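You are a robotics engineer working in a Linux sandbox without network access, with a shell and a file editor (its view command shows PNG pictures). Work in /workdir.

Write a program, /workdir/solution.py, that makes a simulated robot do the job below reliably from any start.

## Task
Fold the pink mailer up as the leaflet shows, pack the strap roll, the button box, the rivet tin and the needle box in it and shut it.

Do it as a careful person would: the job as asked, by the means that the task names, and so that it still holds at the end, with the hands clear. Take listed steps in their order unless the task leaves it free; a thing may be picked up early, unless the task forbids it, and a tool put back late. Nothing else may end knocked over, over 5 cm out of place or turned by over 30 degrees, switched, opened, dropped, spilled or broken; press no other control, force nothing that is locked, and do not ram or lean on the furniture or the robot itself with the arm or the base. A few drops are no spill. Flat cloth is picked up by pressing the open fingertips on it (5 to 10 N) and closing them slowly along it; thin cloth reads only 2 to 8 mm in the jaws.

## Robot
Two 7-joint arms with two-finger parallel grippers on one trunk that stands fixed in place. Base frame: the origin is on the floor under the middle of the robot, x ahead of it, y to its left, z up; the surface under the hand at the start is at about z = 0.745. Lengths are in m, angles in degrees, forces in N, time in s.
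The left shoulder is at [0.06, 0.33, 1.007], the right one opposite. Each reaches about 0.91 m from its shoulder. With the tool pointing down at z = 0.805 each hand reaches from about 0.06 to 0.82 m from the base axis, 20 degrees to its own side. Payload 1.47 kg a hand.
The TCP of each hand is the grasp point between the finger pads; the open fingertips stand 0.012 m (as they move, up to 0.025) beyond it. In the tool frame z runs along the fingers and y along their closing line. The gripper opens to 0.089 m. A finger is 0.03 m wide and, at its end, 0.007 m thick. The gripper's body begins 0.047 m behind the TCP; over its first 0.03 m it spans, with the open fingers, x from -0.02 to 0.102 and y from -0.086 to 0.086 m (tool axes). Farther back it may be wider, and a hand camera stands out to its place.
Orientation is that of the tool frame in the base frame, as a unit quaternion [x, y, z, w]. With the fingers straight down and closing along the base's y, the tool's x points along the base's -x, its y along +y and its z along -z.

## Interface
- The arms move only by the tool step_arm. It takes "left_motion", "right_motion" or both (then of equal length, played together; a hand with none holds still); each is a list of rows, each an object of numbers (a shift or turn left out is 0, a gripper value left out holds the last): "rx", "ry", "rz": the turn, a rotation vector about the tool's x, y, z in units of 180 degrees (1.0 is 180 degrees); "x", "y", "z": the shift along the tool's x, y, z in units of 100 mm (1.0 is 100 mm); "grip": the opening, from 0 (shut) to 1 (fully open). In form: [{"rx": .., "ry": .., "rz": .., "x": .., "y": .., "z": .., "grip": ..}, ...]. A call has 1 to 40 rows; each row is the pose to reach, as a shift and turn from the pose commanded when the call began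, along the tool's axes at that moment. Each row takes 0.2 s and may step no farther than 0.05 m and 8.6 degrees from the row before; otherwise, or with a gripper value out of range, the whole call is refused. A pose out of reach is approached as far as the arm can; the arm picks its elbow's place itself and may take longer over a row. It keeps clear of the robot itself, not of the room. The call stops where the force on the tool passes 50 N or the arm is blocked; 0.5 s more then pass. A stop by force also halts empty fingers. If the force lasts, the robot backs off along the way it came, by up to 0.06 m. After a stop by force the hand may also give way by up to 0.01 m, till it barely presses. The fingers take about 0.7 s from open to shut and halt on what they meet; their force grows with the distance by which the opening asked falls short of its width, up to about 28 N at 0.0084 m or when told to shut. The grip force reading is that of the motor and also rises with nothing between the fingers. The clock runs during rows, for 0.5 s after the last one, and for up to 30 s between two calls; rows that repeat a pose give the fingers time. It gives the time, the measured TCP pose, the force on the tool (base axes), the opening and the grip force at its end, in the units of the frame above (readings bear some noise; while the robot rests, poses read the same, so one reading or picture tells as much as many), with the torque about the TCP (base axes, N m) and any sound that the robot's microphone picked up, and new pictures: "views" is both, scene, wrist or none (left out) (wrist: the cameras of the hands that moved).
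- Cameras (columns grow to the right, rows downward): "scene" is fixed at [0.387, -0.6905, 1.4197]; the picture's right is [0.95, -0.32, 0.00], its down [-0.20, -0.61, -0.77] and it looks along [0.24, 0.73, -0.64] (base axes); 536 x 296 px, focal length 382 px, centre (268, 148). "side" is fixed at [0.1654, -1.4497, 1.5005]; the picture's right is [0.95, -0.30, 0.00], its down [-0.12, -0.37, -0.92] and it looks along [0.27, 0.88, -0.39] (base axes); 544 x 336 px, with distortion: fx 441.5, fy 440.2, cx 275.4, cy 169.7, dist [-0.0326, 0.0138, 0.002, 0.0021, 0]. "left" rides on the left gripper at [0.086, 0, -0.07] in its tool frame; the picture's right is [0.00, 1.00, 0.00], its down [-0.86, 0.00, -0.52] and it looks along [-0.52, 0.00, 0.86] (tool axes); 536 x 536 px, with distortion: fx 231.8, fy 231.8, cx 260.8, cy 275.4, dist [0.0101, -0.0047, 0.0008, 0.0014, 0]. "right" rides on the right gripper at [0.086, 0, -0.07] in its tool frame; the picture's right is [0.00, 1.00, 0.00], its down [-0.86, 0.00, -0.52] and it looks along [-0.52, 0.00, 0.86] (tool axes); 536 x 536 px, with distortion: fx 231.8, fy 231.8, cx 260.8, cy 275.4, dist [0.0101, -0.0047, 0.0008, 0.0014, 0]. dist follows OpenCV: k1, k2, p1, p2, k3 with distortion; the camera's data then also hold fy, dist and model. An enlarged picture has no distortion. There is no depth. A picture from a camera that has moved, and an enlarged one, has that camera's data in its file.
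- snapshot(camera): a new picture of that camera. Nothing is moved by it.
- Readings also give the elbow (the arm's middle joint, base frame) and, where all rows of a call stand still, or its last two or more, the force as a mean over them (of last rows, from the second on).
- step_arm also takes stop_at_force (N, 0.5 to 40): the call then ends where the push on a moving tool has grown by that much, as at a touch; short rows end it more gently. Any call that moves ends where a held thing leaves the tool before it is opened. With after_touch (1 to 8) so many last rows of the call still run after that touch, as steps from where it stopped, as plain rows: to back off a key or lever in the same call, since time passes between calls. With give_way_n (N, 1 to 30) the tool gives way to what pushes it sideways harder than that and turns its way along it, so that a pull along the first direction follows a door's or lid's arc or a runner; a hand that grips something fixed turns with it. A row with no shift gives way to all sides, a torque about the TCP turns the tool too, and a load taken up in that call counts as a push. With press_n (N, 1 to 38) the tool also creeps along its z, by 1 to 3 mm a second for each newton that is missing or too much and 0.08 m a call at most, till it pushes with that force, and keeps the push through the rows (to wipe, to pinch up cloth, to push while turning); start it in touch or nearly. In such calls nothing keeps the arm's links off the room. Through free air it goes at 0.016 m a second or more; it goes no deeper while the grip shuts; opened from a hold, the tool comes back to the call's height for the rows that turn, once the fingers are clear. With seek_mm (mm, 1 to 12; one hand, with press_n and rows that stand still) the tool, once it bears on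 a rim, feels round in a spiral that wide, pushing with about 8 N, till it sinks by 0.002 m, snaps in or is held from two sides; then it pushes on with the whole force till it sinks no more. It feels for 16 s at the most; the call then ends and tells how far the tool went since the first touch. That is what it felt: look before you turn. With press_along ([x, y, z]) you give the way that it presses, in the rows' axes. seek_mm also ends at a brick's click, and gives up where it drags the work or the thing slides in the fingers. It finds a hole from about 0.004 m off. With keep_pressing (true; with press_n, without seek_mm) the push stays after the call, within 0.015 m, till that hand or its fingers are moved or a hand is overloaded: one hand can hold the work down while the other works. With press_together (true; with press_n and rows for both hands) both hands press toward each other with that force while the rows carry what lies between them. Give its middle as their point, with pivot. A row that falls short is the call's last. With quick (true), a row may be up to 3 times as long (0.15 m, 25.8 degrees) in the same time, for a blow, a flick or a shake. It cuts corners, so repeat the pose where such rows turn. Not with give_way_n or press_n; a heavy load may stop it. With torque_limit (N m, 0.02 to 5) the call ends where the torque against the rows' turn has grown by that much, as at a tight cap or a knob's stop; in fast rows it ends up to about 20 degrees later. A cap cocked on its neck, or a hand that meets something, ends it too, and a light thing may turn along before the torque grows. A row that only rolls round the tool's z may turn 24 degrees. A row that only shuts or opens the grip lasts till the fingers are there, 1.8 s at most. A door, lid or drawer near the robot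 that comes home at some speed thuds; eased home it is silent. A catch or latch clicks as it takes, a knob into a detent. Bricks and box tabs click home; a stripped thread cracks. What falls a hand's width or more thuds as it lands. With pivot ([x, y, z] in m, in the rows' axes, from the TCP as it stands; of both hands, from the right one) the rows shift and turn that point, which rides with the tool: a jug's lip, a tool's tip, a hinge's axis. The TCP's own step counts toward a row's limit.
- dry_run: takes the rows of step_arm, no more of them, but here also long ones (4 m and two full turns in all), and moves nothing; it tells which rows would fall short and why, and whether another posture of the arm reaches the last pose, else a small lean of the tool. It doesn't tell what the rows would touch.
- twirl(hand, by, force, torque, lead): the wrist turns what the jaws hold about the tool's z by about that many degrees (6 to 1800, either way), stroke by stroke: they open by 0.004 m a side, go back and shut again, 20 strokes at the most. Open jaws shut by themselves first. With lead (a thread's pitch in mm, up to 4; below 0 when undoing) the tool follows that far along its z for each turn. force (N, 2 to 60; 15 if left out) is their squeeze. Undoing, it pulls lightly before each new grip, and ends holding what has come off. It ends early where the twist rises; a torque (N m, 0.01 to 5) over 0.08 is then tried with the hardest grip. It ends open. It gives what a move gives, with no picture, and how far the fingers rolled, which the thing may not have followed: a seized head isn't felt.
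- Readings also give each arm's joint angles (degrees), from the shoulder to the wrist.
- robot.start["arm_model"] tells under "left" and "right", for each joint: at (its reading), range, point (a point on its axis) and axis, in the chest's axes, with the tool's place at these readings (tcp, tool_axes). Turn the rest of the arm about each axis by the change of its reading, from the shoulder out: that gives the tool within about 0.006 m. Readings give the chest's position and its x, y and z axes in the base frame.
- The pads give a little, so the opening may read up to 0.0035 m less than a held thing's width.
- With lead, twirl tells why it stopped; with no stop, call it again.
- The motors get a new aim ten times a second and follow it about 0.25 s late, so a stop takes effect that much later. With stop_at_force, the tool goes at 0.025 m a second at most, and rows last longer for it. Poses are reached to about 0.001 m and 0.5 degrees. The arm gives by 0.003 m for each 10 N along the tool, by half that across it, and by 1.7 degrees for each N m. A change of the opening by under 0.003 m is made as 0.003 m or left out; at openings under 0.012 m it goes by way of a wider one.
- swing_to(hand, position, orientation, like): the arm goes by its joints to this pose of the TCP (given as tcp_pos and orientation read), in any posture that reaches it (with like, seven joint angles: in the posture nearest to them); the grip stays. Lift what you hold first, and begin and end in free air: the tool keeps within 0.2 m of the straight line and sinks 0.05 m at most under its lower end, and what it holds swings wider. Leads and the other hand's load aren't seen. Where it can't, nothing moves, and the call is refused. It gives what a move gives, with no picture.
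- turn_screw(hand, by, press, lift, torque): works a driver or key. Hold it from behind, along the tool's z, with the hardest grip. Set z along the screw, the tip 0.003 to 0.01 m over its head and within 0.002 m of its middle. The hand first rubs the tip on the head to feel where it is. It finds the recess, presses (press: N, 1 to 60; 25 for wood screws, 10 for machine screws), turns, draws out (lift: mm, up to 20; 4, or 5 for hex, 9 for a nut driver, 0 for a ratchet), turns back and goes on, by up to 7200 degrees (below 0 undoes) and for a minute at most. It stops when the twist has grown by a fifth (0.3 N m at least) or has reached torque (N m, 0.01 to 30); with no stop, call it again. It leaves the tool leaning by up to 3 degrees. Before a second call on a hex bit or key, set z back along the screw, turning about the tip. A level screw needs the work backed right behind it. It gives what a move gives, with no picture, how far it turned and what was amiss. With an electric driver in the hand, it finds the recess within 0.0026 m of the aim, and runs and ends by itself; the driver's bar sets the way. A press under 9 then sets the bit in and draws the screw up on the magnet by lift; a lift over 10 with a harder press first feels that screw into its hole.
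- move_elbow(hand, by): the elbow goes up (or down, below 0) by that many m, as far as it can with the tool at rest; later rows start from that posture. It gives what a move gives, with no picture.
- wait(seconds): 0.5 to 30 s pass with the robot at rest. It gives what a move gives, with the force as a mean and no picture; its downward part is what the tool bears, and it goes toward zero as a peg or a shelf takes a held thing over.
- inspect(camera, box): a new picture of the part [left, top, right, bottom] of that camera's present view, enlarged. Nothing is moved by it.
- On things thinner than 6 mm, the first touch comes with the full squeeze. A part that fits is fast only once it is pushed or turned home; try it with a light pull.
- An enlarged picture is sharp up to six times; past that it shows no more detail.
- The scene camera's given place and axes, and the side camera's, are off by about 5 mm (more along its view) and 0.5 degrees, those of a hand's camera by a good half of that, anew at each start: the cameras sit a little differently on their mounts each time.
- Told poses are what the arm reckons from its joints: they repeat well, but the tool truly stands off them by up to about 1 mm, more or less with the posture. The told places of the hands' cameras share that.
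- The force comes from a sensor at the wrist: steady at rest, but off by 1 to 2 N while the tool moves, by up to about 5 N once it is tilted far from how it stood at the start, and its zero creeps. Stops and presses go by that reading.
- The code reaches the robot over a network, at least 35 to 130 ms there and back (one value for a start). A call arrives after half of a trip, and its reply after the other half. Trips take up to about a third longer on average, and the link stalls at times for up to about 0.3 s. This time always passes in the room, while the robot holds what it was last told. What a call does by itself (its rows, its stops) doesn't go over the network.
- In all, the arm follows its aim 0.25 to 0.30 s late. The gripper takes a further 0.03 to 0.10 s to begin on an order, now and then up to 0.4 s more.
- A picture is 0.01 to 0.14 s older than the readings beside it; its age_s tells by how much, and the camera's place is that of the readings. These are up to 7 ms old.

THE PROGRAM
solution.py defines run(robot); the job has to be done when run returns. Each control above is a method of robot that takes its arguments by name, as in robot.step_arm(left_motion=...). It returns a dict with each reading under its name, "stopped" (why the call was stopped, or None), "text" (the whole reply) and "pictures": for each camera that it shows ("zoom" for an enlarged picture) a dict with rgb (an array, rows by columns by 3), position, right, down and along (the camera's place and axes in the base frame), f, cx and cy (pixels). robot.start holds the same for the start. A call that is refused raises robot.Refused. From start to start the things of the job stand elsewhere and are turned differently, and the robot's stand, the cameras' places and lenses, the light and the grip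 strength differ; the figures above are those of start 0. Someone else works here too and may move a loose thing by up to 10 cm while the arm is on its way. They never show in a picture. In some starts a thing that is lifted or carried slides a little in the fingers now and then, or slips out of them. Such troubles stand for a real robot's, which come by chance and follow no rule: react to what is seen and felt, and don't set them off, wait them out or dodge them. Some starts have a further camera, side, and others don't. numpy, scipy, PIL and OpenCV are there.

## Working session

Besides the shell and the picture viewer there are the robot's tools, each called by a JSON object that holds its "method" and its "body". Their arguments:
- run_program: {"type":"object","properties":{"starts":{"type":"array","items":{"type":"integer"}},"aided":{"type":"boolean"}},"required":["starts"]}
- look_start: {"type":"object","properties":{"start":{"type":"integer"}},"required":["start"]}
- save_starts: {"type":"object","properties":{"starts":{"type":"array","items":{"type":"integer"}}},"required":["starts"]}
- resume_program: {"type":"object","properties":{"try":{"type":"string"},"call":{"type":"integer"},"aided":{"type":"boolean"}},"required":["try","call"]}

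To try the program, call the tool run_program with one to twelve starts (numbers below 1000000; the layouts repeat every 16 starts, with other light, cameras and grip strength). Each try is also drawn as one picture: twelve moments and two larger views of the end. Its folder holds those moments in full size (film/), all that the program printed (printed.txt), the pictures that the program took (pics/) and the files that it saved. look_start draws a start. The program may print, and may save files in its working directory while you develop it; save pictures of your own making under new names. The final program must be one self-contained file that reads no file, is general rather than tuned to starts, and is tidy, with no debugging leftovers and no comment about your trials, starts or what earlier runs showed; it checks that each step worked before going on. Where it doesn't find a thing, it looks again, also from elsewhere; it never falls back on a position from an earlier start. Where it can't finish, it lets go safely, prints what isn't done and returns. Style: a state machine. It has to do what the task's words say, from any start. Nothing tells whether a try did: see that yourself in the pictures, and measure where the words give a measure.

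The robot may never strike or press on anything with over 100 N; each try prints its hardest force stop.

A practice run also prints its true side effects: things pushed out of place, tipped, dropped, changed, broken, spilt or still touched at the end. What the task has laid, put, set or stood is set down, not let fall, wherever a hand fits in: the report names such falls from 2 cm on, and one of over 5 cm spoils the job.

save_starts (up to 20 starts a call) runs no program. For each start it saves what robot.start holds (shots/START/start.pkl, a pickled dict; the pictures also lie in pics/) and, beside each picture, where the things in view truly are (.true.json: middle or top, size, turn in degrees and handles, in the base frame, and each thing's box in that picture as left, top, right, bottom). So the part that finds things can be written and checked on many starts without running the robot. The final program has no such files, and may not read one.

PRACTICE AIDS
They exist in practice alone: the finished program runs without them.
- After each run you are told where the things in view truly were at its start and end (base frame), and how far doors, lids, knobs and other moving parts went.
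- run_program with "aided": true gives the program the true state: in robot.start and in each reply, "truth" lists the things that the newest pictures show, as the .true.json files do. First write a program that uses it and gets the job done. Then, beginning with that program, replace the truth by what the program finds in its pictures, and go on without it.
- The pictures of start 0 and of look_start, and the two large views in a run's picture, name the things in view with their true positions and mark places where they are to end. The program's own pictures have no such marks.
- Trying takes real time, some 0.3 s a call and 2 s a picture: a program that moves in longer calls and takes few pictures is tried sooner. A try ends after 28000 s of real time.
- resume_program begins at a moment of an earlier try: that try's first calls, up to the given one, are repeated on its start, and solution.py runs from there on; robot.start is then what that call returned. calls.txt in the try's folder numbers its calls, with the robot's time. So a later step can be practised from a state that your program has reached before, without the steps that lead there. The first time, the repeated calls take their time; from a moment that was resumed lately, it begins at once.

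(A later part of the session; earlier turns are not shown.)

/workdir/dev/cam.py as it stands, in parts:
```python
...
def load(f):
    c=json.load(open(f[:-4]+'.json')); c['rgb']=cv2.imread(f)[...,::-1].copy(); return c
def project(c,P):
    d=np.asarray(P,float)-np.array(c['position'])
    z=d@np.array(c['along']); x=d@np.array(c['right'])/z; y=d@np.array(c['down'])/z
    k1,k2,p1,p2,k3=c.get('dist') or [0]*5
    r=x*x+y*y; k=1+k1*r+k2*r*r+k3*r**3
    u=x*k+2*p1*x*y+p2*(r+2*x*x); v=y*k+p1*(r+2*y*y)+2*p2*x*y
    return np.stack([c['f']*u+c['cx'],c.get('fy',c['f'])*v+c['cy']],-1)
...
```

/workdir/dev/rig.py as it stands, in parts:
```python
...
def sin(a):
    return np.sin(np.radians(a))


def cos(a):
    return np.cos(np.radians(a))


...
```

```bash
cd /workdir; cat dev/sk1.py dev/sk2.py dev/sk3.py; for f in t4 t5 t6; do echo "#### $f"; cat dev/$f.py; done
```

```text
SLANT=35
def ear_pose(box, s, e, th, ga, width, be=SLANT, r0=34, a0=34, under=True):
    r=np.array([e*cos(th),0,sin(th)]); m=np.array([-e*sin(th),0,cos(th)]); V=np.array([0,1.,0])
    a=cos(ga)*V+sin(ga)*m; n=-sin(ga)*V+cos(ga)*m
    z=-(cos(be)*a+sin(be)*r); R=np.column_stack([np.cross(-n,z),-n,z])
    if e>0: R=R@HALF_TURN
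    off=(max(width,3)/2-1.5) if under else 0
    return box.pose(s,np.array([e*61.5,95,1.5])+r0*r+a0*a+off*n,R,width)
def gam(th): return np.interp(th,[0,30,90,145],[50,35,10,-22])
def hold(rig,s,box,u,v,lean=15,n=20,high=True):
    R=turn('x',-lean)@DOWN
    P=lambda z:box.pose(s,[u,v,z+7*sin(lean)],R,0)
    rig.go(s,*[P(90)]*high,P(9))
    rig.go(s,P(-3),step=3,stop_at_force=3)
    rig.press(s,-UP,n,[rig.aim[s]]*4,keep_pressing=True); say(rig,'hold')
def unhold(rig,s,dz=30):
    rig.resync(s); rig.go(s,rig.aim[s].shifted(dz*UP))
def lift_edge(rig,s,box,u,hinge,L,flip,top,N=4):
    R=turn('x',-3)@DOWN; pad=1
    if flip: R=R@HALF_TURN; pad=-1
    P=lambda v,z:box.pose(s,[u,v,z],R,80,pad)
    rig.go(s,P(hinge+L+5,90),P(hinge+L+5,6))
    rig.go(s,P(hinge+L+5,-4),step=2,stop_at_force=2)
    d=box.local(rig.aim[s].p,s)-box.local(P(hinge+L+5,0).p,s); print('   touch',d.round(1))
    inward=box.R@[0,-s,0]
    rig.press(s,inward,N,[rig.aim[s].shifted(-.5*UP)]*5); say(rig,'edge')
    a=rig.aim[s]; print('   edge',(box.local(a.p,s)-box.local(P(hinge+L,0).p,s)).round(1))
    rig.press(s,cos(top/2)*inward-sin(top/2)*UP,N,[a.shifted(L*sin(g)*UP+L*(1-cos(g))*inward) for g in span(0,top,top/8)]); say(rig,'lifted')
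    print('   at',(box.local(rig.aim[s].p,s)-box.local(P(0,0).p,s)).round(1))
    rig.go(s,rig.aim[s].shifted(-(L*(1-cos(top))+18)*inward),step=15); say(rig,'let go')
def pinch(rig,s,box,e):
    lift_edge(rig,s,box,e*88,95,56.5,e>0,52)
    box=truebox(rig)
    f=ear_pose(box,s,e,0,50,40); out=box.R@[0,s,0]
    rig.go(s,f.shifted(55*out+10*UP),f.shifted(52*out-11*UP))
    rig.go(s,f.shifted(18*out-11*UP),f,step=10); say(rig,'fork')
    rig.go(s,*[ear_pose(box,s,e,0,50,w) for w in(30,20,13,0,0)]); say(rig,'pinch'); print('   w',rig.measured(s).width,rig.read(s,'grasp_force'))
    return box
def walls(robot,rig,s):
    box=truebox(rig)
    rig.move({-s:[box.pose(-s,[25,80,150],DOWN,0)],s:[box.pose(s,[-88,120,150],DOWN,80)]})
    hold(rig,-s,box,25,50)
    box=pinch(rig,s,truebox(rig),-1)
    unhold(rig,-s,30)
    goal=Frame(472,box.origin[1]-5,0)
    rig.move({s:[ear_pose(goal,s,-1,0,50,0)],-s:[goal.pose(-s,[25,50,30],turn('x',-15)@DOWN,0)]},step=15); say(rig,'moved')
    box=goal
    hold(rig,-s,box,25,50,high=False)
    for a,b in((0,30),(30,90),(90,145)):
        rig.go(s,*[ear_pose(box,s,-1,t,gam(t),0) for t in span(a,b,6)],views='scene' if b==145 else 'none'); say(rig,b)
    rig.wait(6)
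    rig.go(s,*[ear_pose(box,s,-1,t,gam(t)*(t-88)/57,0) for t in span(145,88,7)]); say(rig,88)
    rig.go(s,ear_pose(box,s,-1,88,0,30,under=False))
    a=rig.aim[s]; rig.go(s,a.shifted(-70*a.R[:,2])); say(rig,'off')
    box=truebox(rig)
    p=box.pose(s,[88,130,150],DOWN@HALF_TURN,80)
    rig.go(s,box.pose(s,[-30,200,200],turn('x',-15)@DOWN,80))
    rig.reply=robot.swing_to(hand=HANDS[s],position=list(p.p/1000),orientation=list(Rotation.from_matrix(p.R).as_quat()),like=[70,-20,-40,115,-15,75,37]); rig.resync(s)
    robot.snapshot(camera=HANDS[s])
    box=pinch(rig,s,truebox(rig),1)
    for a,b in((0,30),(30,60)):
        rig.go(s,*[ear_pose(box,s,1,t,gam(t),0) for t in span(a,b,6)]); say(rig,b)
    unhold(rig,-s,90)
    rig.go(-s,box.pose(-s,[-30,300,200],turn('x',-15)@DOWN,0),views='scene'); say(rig,'away')
    for a,b in((60,90),(90,120),(120,145)):
        rig.go(s,*[ear_pose(box,s,1,t,gam(t),0) for t in span(a,b,6)],views='scene' if b==145 else 'none'); say(rig,b); print(rig.read(s,'joint angles'))
    rig.wait(6)
    rig.go(s,*[ear_pose(box,s,1,t,gam(t)*(t-88)/57,0) for t in span(145,88,7)]); say(rig,88)
    rig.go(s,ear_pose(box,s,1,88,0,30,under=False))
    a=rig.aim[s]; rig.go(s,a.shifted(-70*a.R[:,2]),views='scene'); say(rig,'off')
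def swing(rig,s,p,like):
    rig.reply=rig.robot.swing_to(hand=HANDS[s],position=list(p.p/1000),orientation=list(Rotation.from_matrix(p.R).as_quat()),like=like); rig.resync(s)
def pusher(box,s,e,ga,out=0):
    lean=np.interp(ga,[60,90,135],[48,35,15]) if e>0 else 15
    tilt=np.interp(ga,[30,90],[0,15]) if e>0 else np.interp(ga,[90,150],[0,-8])
    R=turn('y',-tilt)@turn('x',-lean)@DOWN
    h=15*abs(cos(ga))+7*abs(sin(ga))+1.5+out
    c=np.array([e*64,95])+36*np.array([-e*sin(ga),cos(ga)])+h*np.array([e*cos(ga),sin(ga)])
    return box.pose(s,[*c,15+7*sin(lean)],R,0)
def ear(rig,s,box,e,top=168,hold=2):
    out=box.R@[0,s,0]
    a=pusher(box,s,e,0,14)
    if e>0: rig.go(s,a.shifted(50*out+40*UP-90*box.R[:,0]),a.shifted(45*out+20*UP),a)
    else: rig.go(s,a.shifted(90*UP),a)
    say(rig,'at ear')
    rig.go(s,*[pusher(box,s,e,g) for g in span(0,top,14)]); say(rig,'ear over')
    rig.wait(hold)
    rig.go(s,*[pusher(box,s,e,g) for g in span(top,90,20)],pusher(box,s,e,90,25),pusher(box,s,e,90,25).shifted(60*UP+20*out)); say(rig,'ear')
def chain(al,t,d):
    """point d along the inner wall, and its direction"""
    e=lambda a:np.array([cos(a),sin(a)])
    return np.array([98,1.5])+63*e(al)+7*e(al+t)+d*e(al+2*t), al+2*t
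def lift_flap(rig,s,box,u=0,top=30,N=3.5):
    R=turn('x',-3)@DOWN
    P=lambda v,z:box.pose(s,[u,v,z],R,80,1)
    rig.go(s,P(233,90),P(233,6))
    rig.go(s,P(233,-4),step=2,stop_at_force=2)
    inward=box.R@[0,-s,0]
    rig.press(s,inward,N,[rig.aim[s].shifted(-.5*UP)]*5); say(rig,'edge')
    a=rig.aim[s]; print('   edge',(box.local(a.p,s)-box.local(P(228,0).p,s)).round(1))
    ps=[chain(g,min(.85*g,9),60)[0] for g in span(0,top,top/10)]
    rig.press(s,cos(25)*inward-sin(25)*UP,N,[a.shifted((z-1.5)*UP+(228-v)*inward) for v,z in ps]); say(rig,'lifted')
    print('   at',(box.local(rig.aim[s].p,s)-box.local(P(0,0).p,s)).round(1),ps[-1])
    rig.go(s,P(240,ps[-1][1]),step=15); say(rig,'let go')
def roll(rig,s,box,u=0):
    def P(v,z,lean,w): return box.pose(s,[u,v,z],turn('x',-lean)@DOWN,w,-1)   # end of the inboard pad
    rig.go(s,P(248,70,0,20),P(248,5,0,20))
    way=[P(235,6,0,20)]
    for al,t in((15,5),(25,8),(35,9),(45,9)):
        (v,z),_=chain(al,t,60); lean=np.interp(al,[15,45],[0,15])
        way.append(P(v+13-18*np.tan(np.radians(lean)),z-20,lean,40))
    rig.go(s,*way,step=15); say(rig,'45')
    def on(al,t,d,lean,w=None):
        (v,z),a=chain(al,t,d); v+=1.5*sin(a); z-=1.5*cos(a)
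        v+=np.interp(a,[120,180,240],[9,4,0])
        return P(v,z,lean,w or 102-v)
    rig.go(s,*[on(al,9,40,20,52) for al in(58,70,80,90)],step=15,views='wrist'); say(rig,'90')
    rig.go(s,*[on(90,t,38,20,52) for t in(16,23,30)],step=15); say(rig,'t30')
    rig.go(s,*[on(90,t,36,18,52) for t in(37,45)],step=15,views='wrist'); say(rig,'t45')
    for t,lean in((53,13),(61,8),(69,3),(77,0),(84,0)):
        rig.go(s,on(90,t,35,lean),step=5,views='wrist' if t==69 else 'none'); say(rig,t); print('   w',rig.measured(s).width,rig.read(s,'grasp_force'))
    rig.go(s,*[box.pose(s,[u,94.5,28],DOWN,6)]*2); say(rig,'squeeze'); print('   w',rig.measured(s).width,rig.read(s,'grasp_force'))
    rig.go(s,box.pose(s,[u,94.5,28],DOWN,40),box.pose(s,[u,94.5,100],DOWN,40),views='both'); say(rig,'open')
#### t4
def run(robot):
    walls(robot,Rig(robot),-1)
#### t5
def run(robot):
    rig=Rig(robot); s=-1
    box=Frame(470,60,2)
    rig.go(s,box.pose(s,[30,250,170],rig.aim[s].R*np.outer([1,s,1],[1,s,1]),0))
    swing(rig,s,box.pose(s,[-80,200,150],turn('x',-15)@DOWN,0),[70,-20,-40,115,-15,75,-143])
    rig.go(-s,box.pose(-s,[-10,52,150],DOWN,0),views='wrist')
    for s in(-1,1):
        box=truebox(rig)
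        hold(rig,-s,box,0,52,lean=0,n=15)
        for e in(-1,1): ear(rig,s,box,e,hold=2 if s<0 else .5)
        unhold(rig,-s,120)
        rig.move({s:[box.pose(s,[-20,200,150],DOWN,0),box.pose(s,[0,52,150],DOWN,0)],-s:[box.pose(-s,[-40,200,150],DOWN,0)]},views='both')
        say(rig,'swap')
#### t6
def run(robot):
    rig=Rig(robot); s=-1
    box=Frame(473,52,-1)
    hold(rig,-s,box,0,52,lean=0,n=20)
    rig.go(s,box.pose(s,[-20,200,150],DOWN,80),views='wrist')
    box=truebox(rig)
    lift_flap(rig,s,box)
    roll(rig,s,truebox(rig))
```

```bash
cd /workdir; cat runs/020_start0/calls.txt | cut -c1-200 | tail -60; ls runs/020_start0; nproc; free -g
```

```text
37 69.3 s step_arm
38 70.2 s step_arm
39 73.5 s step_arm
40 75.0 s step_arm
41 76.6 s step_arm
42 78.2 s step_arm
43 84.7 s wait
44 87.3 s step_arm
45 88.4 s step_arm
46 89.4 s step_arm
47 90.6 s step_arm
48 94.3 s swing_to
49 96.2 s step_arm
50 98.4 s step_arm
51 99.8 s step_arm
52 101.2 s step_arm
53 103.2 s step_arm
54 106.3 s step_arm
55 108.9 s wait
56 110.9 s step_arm
57 114.0 s step_arm
58 117.0 s step_arm
59 119.5 s wait
60 122.7 s step_arm
61 123.9 s step_arm
62 127.0 s step_arm
63 128.4 s step_arm
64 129.9 s step_arm
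65 131.4 s step_arm
66 133.0 s step_arm
67 136.0 s step_arm
68 137.0 s wait
69 139.1 s step_arm
70 142.3 s step_arm
71 145.2 s step_arm
72 146.3 s wait
73 149.4 s step_arm
74 150.8 s step_arm
75 153.9 s step_arm
76 156.3 s step_arm
77 157.7 s step_arm
78 159.1 s step_arm
79 160.4 s step_arm
80 162.0 s step_arm
81 163.0 s step_arm
82 164.5 s step_arm
83 167.1 s step_arm
84 168.5 s step_arm
85 169.9 s step_arm
86 172.4 s step_arm
87 174.6 s step_arm
88 175.9 s step_arm
89 176.9 s step_arm
90 177.9 s step_arm
91 179.4 s step_arm
92 180.9 s step_arm
93 181.8 s step_arm
94 182.8 s step_arm
95 183.8 s step_arm
96 185.4 s step_arm
calls.txt
film
film.png
pics
printed.txt
solution.py
2
               total        used        free      shared  buff/cache   available
Mem:               3           0           3           0           0           3
Swap:              0           0           0
```

View /workdir/runs/020_start0/film.png

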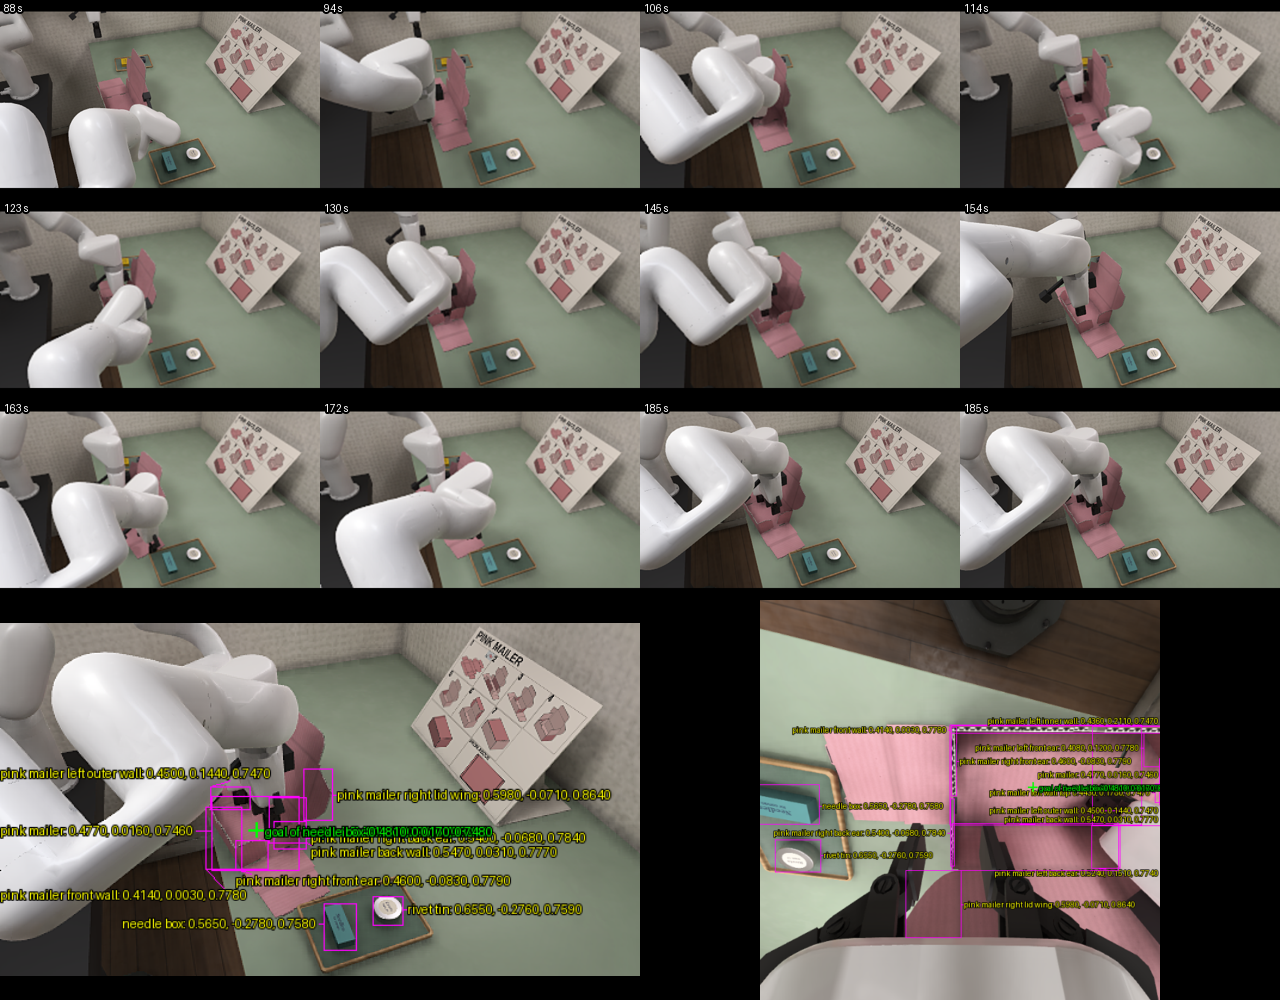

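```bash
cd /workdir; cat runs/020_start0/printed.txt; echo; cat runs/019_start0/printed.txt; diff <(head -76 runs/019_start0/calls.txt) <(head -76 runs/020_start0/calls.txt)
```

```text
159 hold | bw=72 fw=84 lbe=-5 lfe=41 rfe=92 | 476 17 746 y12 t0 | L -5.3 4.7 19.1 R 0.2 -0.2 0.0 
164 edge | bw=72 lbe=-5 lfe=41 rbe=89 rfe=92 | 476 17 746 y12 t0 | L -5.7 5.1 21.0 R -0.2 -2.5 4.4 
   edge [ 0.6  2.5 10.1]
167 lifted | bw=72 lbe=-5 lfe=41 rbe=89 rfe=92 | 477 17 746 y12 t0 | L -5.1 4.4 18.7 R -0.3 -0.2 -0.1 
   at [  0.6 187.5  83.8] [198.14745855  81.99393227]
168 let go | bw=72 fw=84 lbe=-5 lfe=41 | 477 17 746 y12 t0 | L -6.2 5.4 21.5 R 0.0 0.2 -0.1 
172 45 | bw=72 fw=84 lbe=-5 lfe=41 | 477 17 746 y12 t0 | L -5.1 4.5 18.8 R 0.2 -0.4 -0.4 
175 90 | bw=72 fw=84 lbe=-5 lfe=41 rbe=89 rfe=92 | 477 17 746 y12 t0 | L -5.3 4.0 18.6 R -0.3 0.4 -0.6 
176 t30 | bw=72 fw=84 lbe=-5 lfe=41 rbe=89 rfe=92 | 477 16 746 y12 t0 | L -4.9 4.3 18.7 R 0.1 0.1 0.3 
177 t45 | bw=72 lbe=-5 lfe=41 rbe=89 rfe=92 | 477 16 746 y12 t0 | L -4.0 3.6 20.1 R -0.1 0.2 0.1 
178 53 | bw=72 lbe=-5 lfe=41 rbe=89 rfe=92 | 477 16 746 y12 t0 | L -4.5 4.1 19.8 R -0.1 0.3 0.1 
   w 40.7 0.0
179 61 | bw=72 lbe=-5 lfe=41 rbe=89 rfe=92 | 477 16 746 y12 t0 | L -4.2 4.2 19.9 R -0.3 0.1 0.3 
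   w 37.699999999999996 0.1
181 69 | bw=72 fw=84 lbe=-5 lfe=41 rbe=89 rfe=92 | 477 16 746 y12 t0 | L -4.2 4.1 20.0 R 0.0 0.1 0.5 
   w 34.8 0.1
182 77 | bw=72 fw=84 lbe=-5 lfe=41 rbe=89 rfe=92 | 477 16 746 y12 t0 | L -4.1 4.2 20.3 R -0.2 -0.1 -0.2 
   w 27.400000000000002 0.0
183 84 | bw=72 fw=84 lbe=-5 lfe=41 rbe=89 rfe=92 | 477 16 746 y12 t0 | L -3.9 3.8 19.6 R 0.0 -0.2 0.3 
   w 20.0 0.1
184 squeeze | bw=72 fw=84 lbe=-5 lfe=41 rbe=90 rfe=92 | 477 16 746 y12 t0 | L -3.9 3.7 19.9 R 0.0 -0.4 0.2 
   w 5.6 0.2
185 open | bw=72 fw=84 lbe=-5 lfe=41 rbe=90 rfe=92 | 477 16 746 y12 t0 | L -3.8 4.1 19.8 R 0.2 -0.4 0.0 

103 hold | bw=82 fw=83 lbe=-5 lfe=-8 | 470 58 746 y4 t0 | L -4.4 1.6 14.0 R 0.1 -0.1 0.1 
105 at ear | bw=82 fw=83 lbe=-5 lfe=-8 | 470 58 746 y4 t0 | L -4.3 1.6 14.0 R 0.0 -0.1 -0.2 
108 ear over | bw=82 fw=77 lbe=-5 lfe=-8 rbe=4 rfe=165 | 470 58 746 y4 t0 | L -4.4 1.6 13.8 R 0.7 -0.4 -0.1 
113 ear | bw=82 fw=77 lbe=-5 lfe=-8 rfe=92 | 470 58 746 y4 t0 | L -4.2 2.1 13.4 R 0.0 0.2 0.1 
115 at ear | bw=82 fw=77 lbe=-5 lfe=-8 rbe=4 | 470 58 746 y4 t0 | L -4.2 1.1 13.9 R -0.2 0.3 -0.2 
119 ear over | bw=72 fw=77 lbe=-5 lfe=-8 rbe=161 rfe=92 | 470 58 746 y4 t0 | L -3.5 1.4 15.8 R -0.9 -0.3 0.4 
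124 ear | bw=72 fw=77 lbe=-5 lfe=-8 rbe=92 | 470 58 746 y4 t0 | L -3.1 1.5 15.2 R -0.2 0.4 -0.2 
128 swap | bw=72 fw=77 lfe=-8 rbe=92 rfe=92 | 470 58 746 y4 t0 | L -0.2 0.0 0.3 R -0.4 0.0 0.2 
132 hold | bw=72 fw=77 lfe=-8 rbe=92 rfe=92 | 471 59 746 y4 t0 | L -0.7 0.2 0.1 R -3.6 -4.3 14.2 
134 at ear | bw=72 fw=77 lfe=-8 rbe=92 rfe=92 | 471 59 746 y4 t0 | L 0.0 0.2 0.3 R -3.4 -4.3 14.2 
137 ear over | bw=72 fw=76 lbe=-5 lfe=168 rbe=91 rfe=92 | 473 59 746 y3 t0 | L 1.0 0.4 0.5 R -1.8 -2.8 14.2 
140 ear | bw=72 fw=76 lfe=90 rbe=91 rfe=92 | 473 59 746 y3 t0 | L -0.3 0.5 0.3 R -1.4 -2.7 13.7 
142 at ear | bw=73 fw=76 lbe=-11 rbe=91 rfe=92 | 473 54 746 y0 t0 | L 4.3 14.4 5.8 R -3.1 -6.1 15.7 
145 ear over | bw=76 fw=76 lbe=144 lfe=90 rbe=91 rfe=92 | 474 52 746 y0 t0 | L -0.5 1.0 0.0 R -1.1 -4.6 15.0 
149 ear | bw=76 fw=76 lbe=76 rbe=91 rfe=92 | 474 52 746 y0 t0 | L 0.3 0.4 -0.5 R -1.1 -5.0 15.3 
153 swap | bw=76 fw=76 lbe=76 lfe=90 rfe=92 | 473 52 746 y-1 t0 | L -0.2 0.1 0.0 R 0.3 0.0 0.1 
48,75c48,76
< 48 95.0 s swing_to
< 49 97.8 s step_arm
< 50 100.3 s step_arm
< 51 101.7 s step_arm
< 52 103.0 s step_arm
< 53 105.1 s step_arm
< 54 108.1 s step_arm
< 55 110.6 s wait
< 56 112.7 s step_arm
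< 57 115.1 s step_arm
< 58 118.9 s step_arm
< 59 121.4 s wait
< 60 123.8 s step_arm
< 61 125.0 s step_arm
< 62 127.5 s step_arm
< 63 128.9 s step_arm
< 64 130.2 s step_arm
< 65 131.7 s step_arm
< 66 134.0 s step_arm
< 67 137.0 s step_arm
< 68 138.1 s wait
< 69 140.0 s step_arm
< 70 142.4 s step_arm
< 71 145.4 s step_arm
< 72 146.4 s wait
< 73 149.0 s step_arm
< 74 150.9 s step_arm
< 75 153.3 s step_arm
---
> 48 94.3 s swing_to
> 49 96.2 s step_arm
> 50 98.4 s step_arm
> 51 99.8 s step_arm
> 52 101.2 s step_arm
> 53 103.2 s step_arm
> 54 106.3 s step_arm
> 55 108.9 s wait
> 56 110.9 s step_arm
> 57 114.0 s step_arm
> 58 117.0 s step_arm
> 59 119.5 s wait
> 60 122.7 s step_arm
> 61 123.9 s step_arm
> 62 127.0 s step_arm
> 63 128.4 s step_arm
> 64 129.9 s step_arm
> 65 131.4 s step_arm
> 66 133.0 s step_arm
> 67 136.0 s step_arm
> 68 137.0 s wait
> 69 139.1 s step_arm
> 70 142.3 s step_arm
> 71 145.2 s step_arm
> 72 146.3 s wait
> 73 149.4 s step_arm
> 74 150.8 s step_arm
> 75 153.9 s step_arm
> 76 156.3 s step_arm
```

View /workdir/start0/pics/000_scene.png

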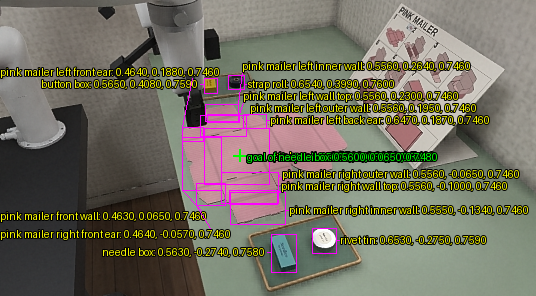

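```bash
cd /workdir; cat dev/cam.py dev/mont.py; ls shots/1 shots/1/pics; python3 dev/mont.py 4 400 $(for i in 0 1 2 3 4 5; do echo shots/$i/pics/000_left.png shots/$i/pics/000_right.png; done); python3 - <<'E'
import pickle,json
for i in range(16):
    import glob
    T={}
    for f in glob.glob(f'/workdir/shots/{i}/pics/*.true.json'):
        d=json.load(open(f))
        for t in (d if isinstance(d,list) else d.get('things',d)):
            T[t['name']]=t
    b=T['pink mailer']
    s=pickle.load(open(f'/workdir/shots/{i}/start.pkl','rb'))
    print(i,[round(1000*x) for x in b['centre'][:2]],round(b['yaw']+90),{n[:3]:([round(1000*x) for x in T[n]['centre'][:2]],round(T[n]['yaw'])) for n in('button box','strap roll','needle box','rivet tin') if n in T},[round(1000*x) for x in s['left_tcp_pos']],[round(1000*x) for x in s['right_tcp_pos']])
E
```

```text
import cv2,json,numpy as np
def load(f):
    c=json.load(open(f[:-4]+'.json')); c['rgb']=cv2.imread(f)[...,::-1].copy(); return c
def project(c,P):
    d=np.asarray(P,float)-np.array(c['position'])
    z=d@np.array(c['along']); x=d@np.array(c['right'])/z; y=d@np.array(c['down'])/z
    k1,k2,p1,p2,k3=c.get('dist') or [0]*5
    r=x*x+y*y; k=1+k1*r+k2*r*r+k3*r**3
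    u=x*k+2*p1*x*y+p2*(r+2*x*x); v=y*k+p1*(r+2*y*y)+2*p2*x*y
    return np.stack([c['f']*u+c['cx'],c.get('fy',c['f'])*v+c['cy']],-1)
def ray(c,px):
    K=np.array([[c['f'],0,c['cx']],[0,c.get('fy',c['f']),c['cy']],[0,0,1.]])
    n=cv2.undistortPoints(np.asarray(px,float).reshape(-1,1,2),K,np.array(c.get('dist') or [0]*5,float)).reshape(-1,2)
    return n[:,:1]*np.array(c['right'])+n[:,1:]*np.array(c['down'])+np.array(c['along'])
def onplane(c,px,z):
    d=ray(c,px); p=np.array(c['position']); return p+d*((z-p[2])/d[:,2:])
import sys,cv2,numpy as np
# mont.py cols width [r] files...
a=sys.argv[1:]; c=int(a[0]); w=int(a[1]); a=a[2:]
rot=a[0]=='r'
if rot:a=a[1:]
ims=[]
for f in a:
    i=cv2.imread(f)
    if rot:i=i[::-1,::-1].copy()
    i=cv2.resize(i,(w,int(i.shape[0]*w/i.shape[1])),interpolation=cv2.INTER_CUBIC if w>i.shape[1] else cv2.INTER_AREA)
    cv2.putText(i,f.split('/')[-1][:-4],(3,14),0,.5,(0,255,255),1); ims.append(i)
rows=[]
for k in range(0,len(ims),c):
    r=ims[k:k+c]; h=max(i.shape[0] for i in r)
    o=np.zeros((h,w*c,3),np.uint8)
    for j,i in enumerate(r):o[:i.shape[0],j*w:(j+1)*w]=i
    rows.append(o)
cv2.imwrite('/tmp/m.png',np.vstack(rows))
shots/1:
pics
start.pkl

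shots/1/pics:
000_left.json
000_left.png
000_left.true.json
000_right.json
000_right.png
000_right.true.json
000_scene.json
000_scene.png
000_scene.true.json
000_side.json
000_side.png
000_side.true.json
0 [556, 65] 0 {'but': ([565, 408], -99), 'str': ([654, 399], -93), 'nee': ([563, -274], -93), 'riv': ([653, -275], -88)} [420, 193, 1031] [442, -138, 1058]
1 [422, 30] 5 {'but': ([412, 365], -99), 'str': ([502, 355], -93), 'nee': ([418, -350], -73), 'riv': ([503, -320], -67)} [414, 206, 1072] [452, -188, 992]
2 [436, 52] -17 {'but': ([452, 384], -88), 'str': ([542, 392], -82), 'nee': ([466, -335], -75), 'riv': ([551, -307], -69)} [460, 272, 1024] [431, -168, 999]
3 [449, -65] 33 {'but': ([463, 264], -77), 'str': ([550, 288], -72), 'nee': ([464, -421], -80), 'riv': ([552, -401], -74)} [435, 161, 1022] [379, -266, 1088]
4 [556, -31] 5 {'but': ([573, 298], -96), 'str': ([663, 293], -91), 'nee': ([573, -400], -71), 'riv': ([657, -366], -65)} [287, 516, 1013] [416, -203, 1070]
5 [588, 14] -2 {'but': ([569, 390], -113), 'str': ([653, 358], -108), 'nee': ([546, -328], -104), 'riv': ([634, -345], -98)} [345, 612, 1034] [437, -152, 998]
6 [579, -148] -9 {'but': ([554, 195], -100), 'str': ([643, 185], -94), 'nee': ([555, -466], -119), 'riv': ([635, -505], -113)} [453, 98, 1010] [424, -274, 1027]
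7 [524, -24] 10 {'but': ([515, 322], -102), 'str': ([604, 308], -96), 'nee': ([516, -351], -89), 'riv': ([606, -345], -84)} [429, 173, 1002] [420, -195, 1071]
8 [445, -45] -14 {'but': ([459, 308], -75), 'str': ([545, 335], -70), 'nee': ([474, -355], -83), 'riv': ([562, -340], -78)} [367, 136, 1084] [440, -253, 1077]
9 [522, 32] -29 {'but': ([525, 363], -88), 'str': ([614, 369], -83), 'nee': ([507, -325], -99), 'riv': ([596, -335], -94)} [452, 204, 1041] [422, -192, 1051]
10 [395, 12] -7 {'but': ([421, 345], -97), 'str': ([510, 338], -92), 'nee': ([406, -312], -97), 'riv': ([495, -320], -92)} [370, 127, 1076] [424, -185, 1016]
11 [476, -126] -21 {'but': ([451, 232], -93), 'str': ([541, 231], -88), 'nee': ([478, -497], -82), 'riv': ([566, -480], -77)} [383, 83, 1073] [384, -258, 1074]
12 [487, 47] 14 {'but': ([451, 422], -88), 'str': ([541, 429], -83), 'nee': ([463, -287], -80), 'riv': ([551, -266], -74)} [454, 280, 1020] [450, -105, 978]
13 [485, -81] 19 {'but': ([508, 286], -104), 'str': ([596, 268], -99), 'nee': ([515, -422], -82), 'riv': ([603, -405], -77)} [441, 142, 988] [461, -258, 998]
14 [564, 84] 23 {'but': ([550, 400], -87), 'str': ([640, 409], -82), 'nee': ([549, -275], -109), 'riv': ([636, -301], -104)} [429, 287, 1005] [441, -141, 1031]
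15 [553, 30] 8 {'but': ([591, 404], -116), 'str': ([673, 367], -111), 'nee': ([568, -335], -94), 'riv': ([658, -337], -89)} [409, 217, 1057] [377, -106, 1078]
```

View /tmp/m.png

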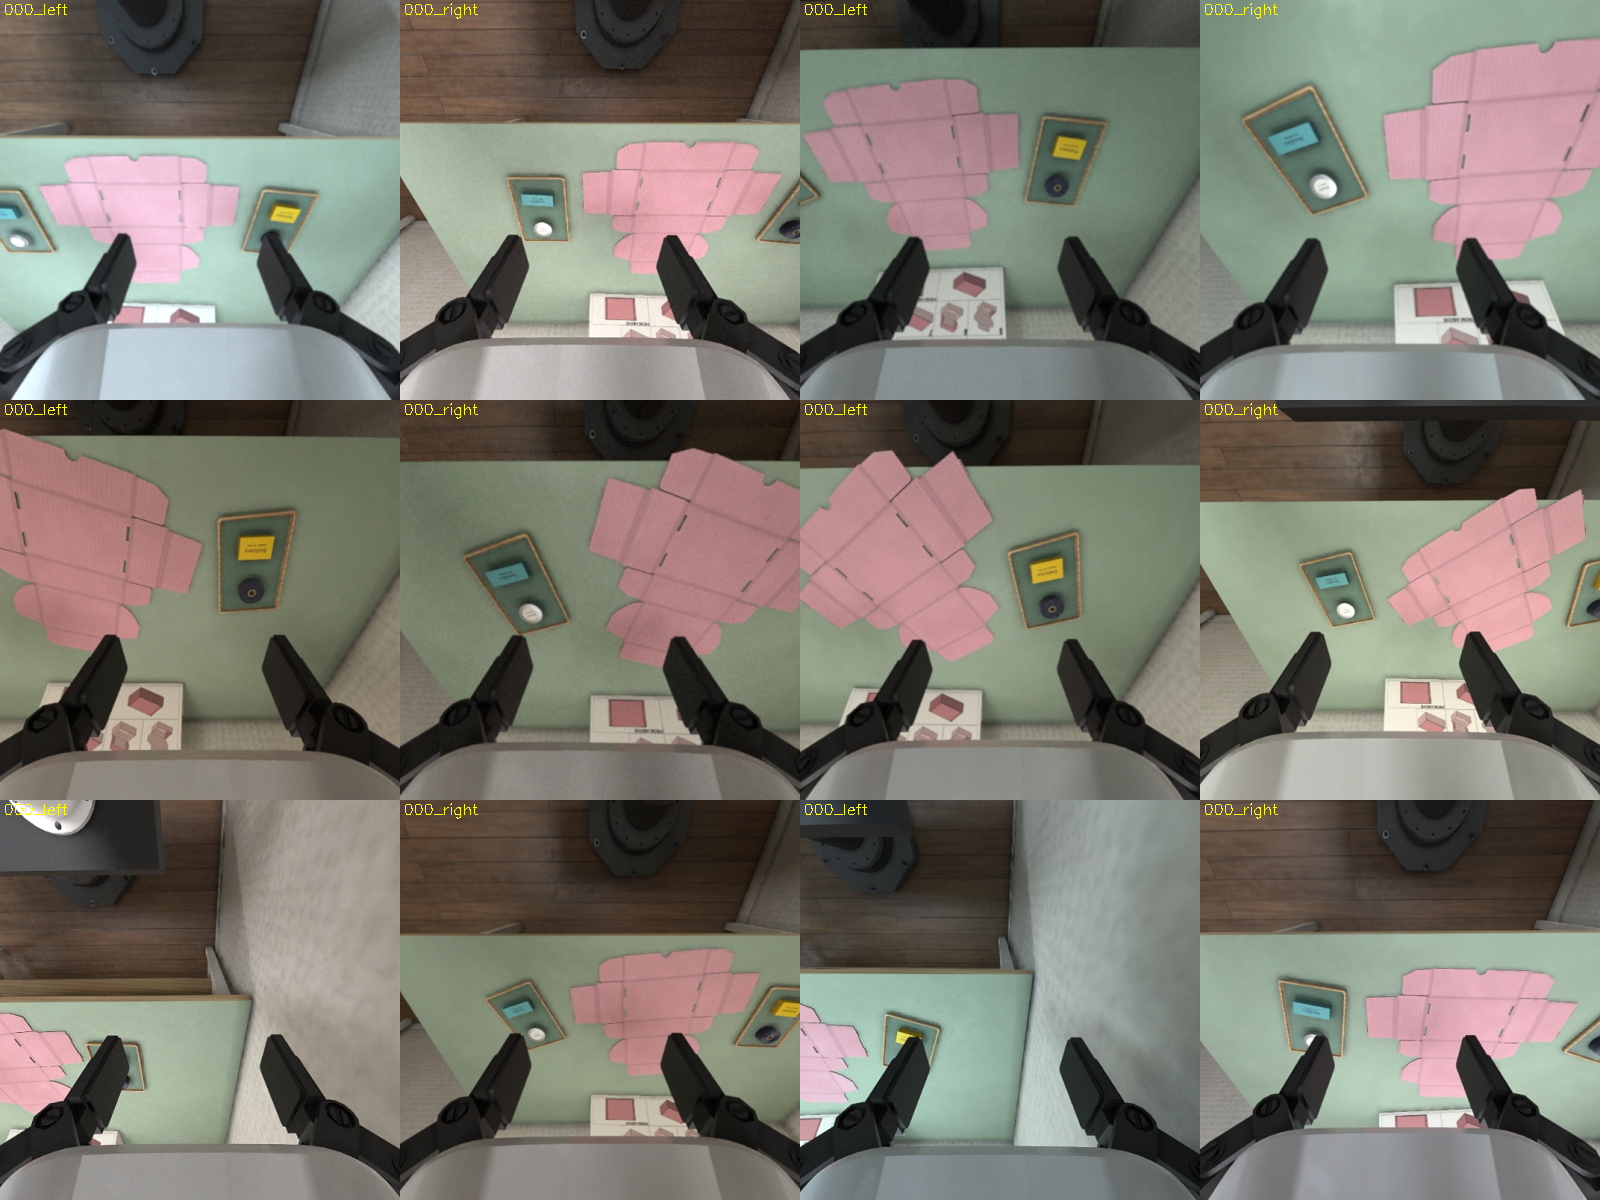

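```bash
cd /workdir; cat > /tmp/col.py <<'E'
import sys,pickle,json,glob,numpy as np,cv2
sys.path.insert(0,'dev'); from cam import *
rows={}
for i in range(16):
    T={}
    for f in glob.glob(f'shots/{i}/pics/*.true.json'):
        d=json.load(open(f))
        for t in (d if isinstance(d,list) else d.get('things',d)): T[t['name']]=t
    b=T['pink mailer']; y=np.radians(b['yaw']+90); R=np.array([[np.cos(y),-np.sin(y),0],[np.sin(y),np.cos(y),0],[0,0,1]])
    for cam,s in(('left',1),('right',-1)):
        if i in(4,5) and s>0: continue
        c=load(f'shots/{i}/pics/000_{cam}.png'); im=cv2.blur(c['rgb'].astype(np.float32),(3,3))
        def col(P):
            p=project(c,np.array(P)).round().astype(int)
            if (p<0).any() or (p>535).any(): return None
            return im[p[1],p[0]]
        B=lambda u,v:np.array(b['centre'])+R@[u,v,.001]
        tab=np.median([x for x in[col(B(.1,s*.19)),col(B(.12,s*.2)),col(B(.09,s*.21))] if x is not None],0)
        near,far=(T['button box'],T['strap roll']) if s>0 else (T['needle box'],T['rivet tin'])
        mid=(np.array(near['centre'])+far['centre'])/2; mid[2]=.75
        S={'table':tab,'pink':col(B(0,s*.03)),near['name']:col(np.array(near['centre'])+[0,.022,.009]),far['name']:col(np.array(far['centre'])+[0,.016,.009]),'tray':col(mid+[0,s*.035,0]),'body':im[510,268],'finger':im[420,10],'floor':col([.25,s*.2,0])}
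        for k,v in S.items():
            if v is None: continue
            L=np.log(v+4); L0=np.log(tab+4)
            rows.setdefault(k,[]).append([L[0]-L[1]-(L0[0]-L0[1])*(k!='table'),L[2]-L[1]-(L0[2]-L0[1])*(k!='table'),L[1]-L0[1]*(k!='table')])
np.set_printoptions(precision=2,suppress=True)
for k,v in rows.items():
    v=np.array(v); print(k,len(v),'min',v.min(0),'med',np.median(v,0),'max',v.max(0))
E
python3 /tmp/col.py; python3 -c "
import pickle
s=pickle.load(open('/workdir/shots/0/start.pkl','rb')); print(s.keys()); print({k:(v if k!='rgb' else v.shape) for k,v in s['pictures']['left'].items()})"; cat shots/0/pics/000_left.true.json | head -c 2500
```

```text
table 30 min [-0.16 -0.23  4.95] med [-0.08 -0.13  5.2 ] max [ 0.01 -0.06  5.48]
pink 30 min [ 0.32  0.16 -0.26] med [ 0.38  0.17 -0.09] max [0.41 0.2  0.06]
button box 14 min [ 0.1  -1.35 -0.34] med [ 0.26 -1.17  0.  ] max [ 0.27 -0.34  0.12]
strap roll 14 min [ 0.03  0.07 -1.64] med [ 0.07  0.29 -1.13] max [ 0.09  0.35 -0.87]
tray 30 min [-0.11 -0.45 -0.49] med [-0.09 -0.01 -0.36] max [ 0.15  0.02 -0.19]
body 30 min [ 0.05  0.1  -0.33] med [ 0.08  0.12 -0.09] max [0.11 0.14 0.17]
finger 30 min [-0.03 -0.05 -0.36] med [ 0.1   0.05 -0.14] max [0.14 0.08 0.  ]
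floor 30 min [-0.02 -0.18 -1.75] med [ 0.26 -0.04 -1.25] max [0.37 0.12 0.06]
needle box 16 min [-0.4   0.12 -0.13] med [-0.35  0.13 -0.03] max [-0.32  0.16  0.07]
rivet tin 16 min [ 0.06  0.05 -2.03] med [0.09 0.12 0.31] max [0.16 0.14 0.42]
dict_keys(['stopped', 'text', 'time', 'left_tcp_pos', 'left_orientation', 'left_contact_force', 'left_torque', 'left_width', 'left_grasp_force', 'left_joint angles', 'left_elbow', 'right_tcp_pos', 'right_orientation', 'right_contact_force', 'right_torque', 'right_width', 'right_grasp_force', 'right_joint angles', 'right_elbow', 'chest position', 'chest axes', 'pictures', 'arm_model'])
{'position': array([0.3341, 0.1925, 1.1005]), 'right': array([-2.e-04,  1.e+00, -3.e-04]), 'down': array([8.567e-01, 4.000e-04, 5.159e-01]), 'along': array([ 5.159e-01, -1.000e-04, -8.567e-01]), 'f': 231.8, 'cx': 260.8, 'cy': 275.4, 'fy': 231.8, 'dist': array([ 0.0101, -0.0047,  0.0008,  0.0014,  0.    ]), 'model': 'radial', 'age_s': 0.053, 'rgb': (536, 536, 3)}
{"time_s": 0.0, "things": [{"name": "pink mailer", "centre": [0.556, 0.065, 0.746], "size": [0.196, 0.123, 0.003], "yaw": -90.0, "tilt": 0, "foot_top_z": [0.745, 0.748], "box": [128, 245, 246, 304]}, {"name": "strap roll", "centre": [0.654, 0.399, 0.76], "size": [0.052, 0.052, 0.02], "yaw": -93.0, "tilt": 0, "foot_top_z": [0.75, 0.77], "box": [348, 309, 379, 327]}, {"name": "pink mailer inside", "top": [0.56, 0.065, 0.748], "size": [0.152, 0.096], "yaw": -90.0}, {"name": "button box", "centre": [0.565, 0.408, 0.759], "size": [0.06, 0.04, 0.018], "yaw": -99.0, "tilt": 0, "foot_top_z": [0.75, 0.768], "box": [359, 271, 404, 299]}, {"name": "rivet tin", "centre": [0.653, -0.275, 0.759], "size": [0.05, 0.05, 0.018], "yaw": -88.0, "tilt": 0, "foot_top_z": [0.75, 0.768], "box": [10, 309, 44, 333]}, {"name":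 "needle box", "centre": [0.563, -0.274, 0.758], "size": [0.075, 0.03, 0.017], "yaw": -93.0, "tilt": 0, "foot_top_z": [0.75, 0.767], "box": [-21, 273, 31, 294]}, {"name": "pink mailer left front ear", "centre": [0.464, 0.188, 0.746], "handles": [[0.468, 0.21, 0.746]], "moves": "turns", "axis": [1.0, 0.0, 0.0], "pivot": [0.462, 0.16, 0.746], "now": -0.0, "shut_open": [90.0, 0.0], "box": [241, 210, 277, 245]}, {"name": "pink mailer front wall", "centre": [0.463, 0.065, 0.746], "moves": "turns", "axis": [0.0, 1.0, 0.0], "pivot": [0.494, 0.065, 0.746], "now": 0.0, "shut_open": [90.0, 0.0], "box": [117, 208, 242, 247]}, {"name": "pink mailer left outer wall", "centre": [0.556, 0.195, 0.746], "moves": "turns", "axis": [1.0, 0.0, 0.0], "pivot": [0.556, 0.163, 0.746], "now": 0.0, "shut_open": [90.0, 0.0], "box": [244, 245, 282, 305]}, {"name": "pink mailer left wall top", "centre": [0.556, 0.23, 0.746], "moves": "turns", "axis": [1.0, 0.0, 0.0], "pivot": [0.556, 0.226, 0.746], "now": 0.0, "shut_open": [90.0, 0.0], "box": [278, 248, 285, 303]}, {"name": "pink mailer right front ear", "centre": [0.464, -0.057, 0.746], "handles": [[0.468, -0.079, 0.746]], "moves": "turns", "axis": [-1.0, 0.0, 0.0], "pivot": [0.462, -0.03, 0.746], "now": -0.0, "shut_open": [90.0, 0.0], "box": [85, 210, 129, 244]}, {"name": "pink mailer left inner wall", "centre": [0.556, 0.264, 0.746], "handles": [[0.556, 0.288, 0.746]], "moves": "turns", "axis": [1.0, 0.0, 0.0], "pivot": [0.556, 0.233, 0.746], "now": 0.0, "shut_open": [90.0, 0.0], "box": [281, 248, 321, 303]}, {"name": "pink mailer right inner wall", "centre": [0.555, -0.134, 0.746], "handles": [[0.555, -0.157, 0.746]], "moves": "turns", 
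```

```bash
cd /workdir; ls runs/019_start0/pics | grep png; python3 dev/mont.py 3 536 $(ls runs/019_start0/pics/*.png | grep -v scene | grep -v side | tail -6)
```

```text
061_scene.png
065_left.png
082_left.png
082_right.png
082_scene.png
097_left.png
097_right.png
097_scene.png
```

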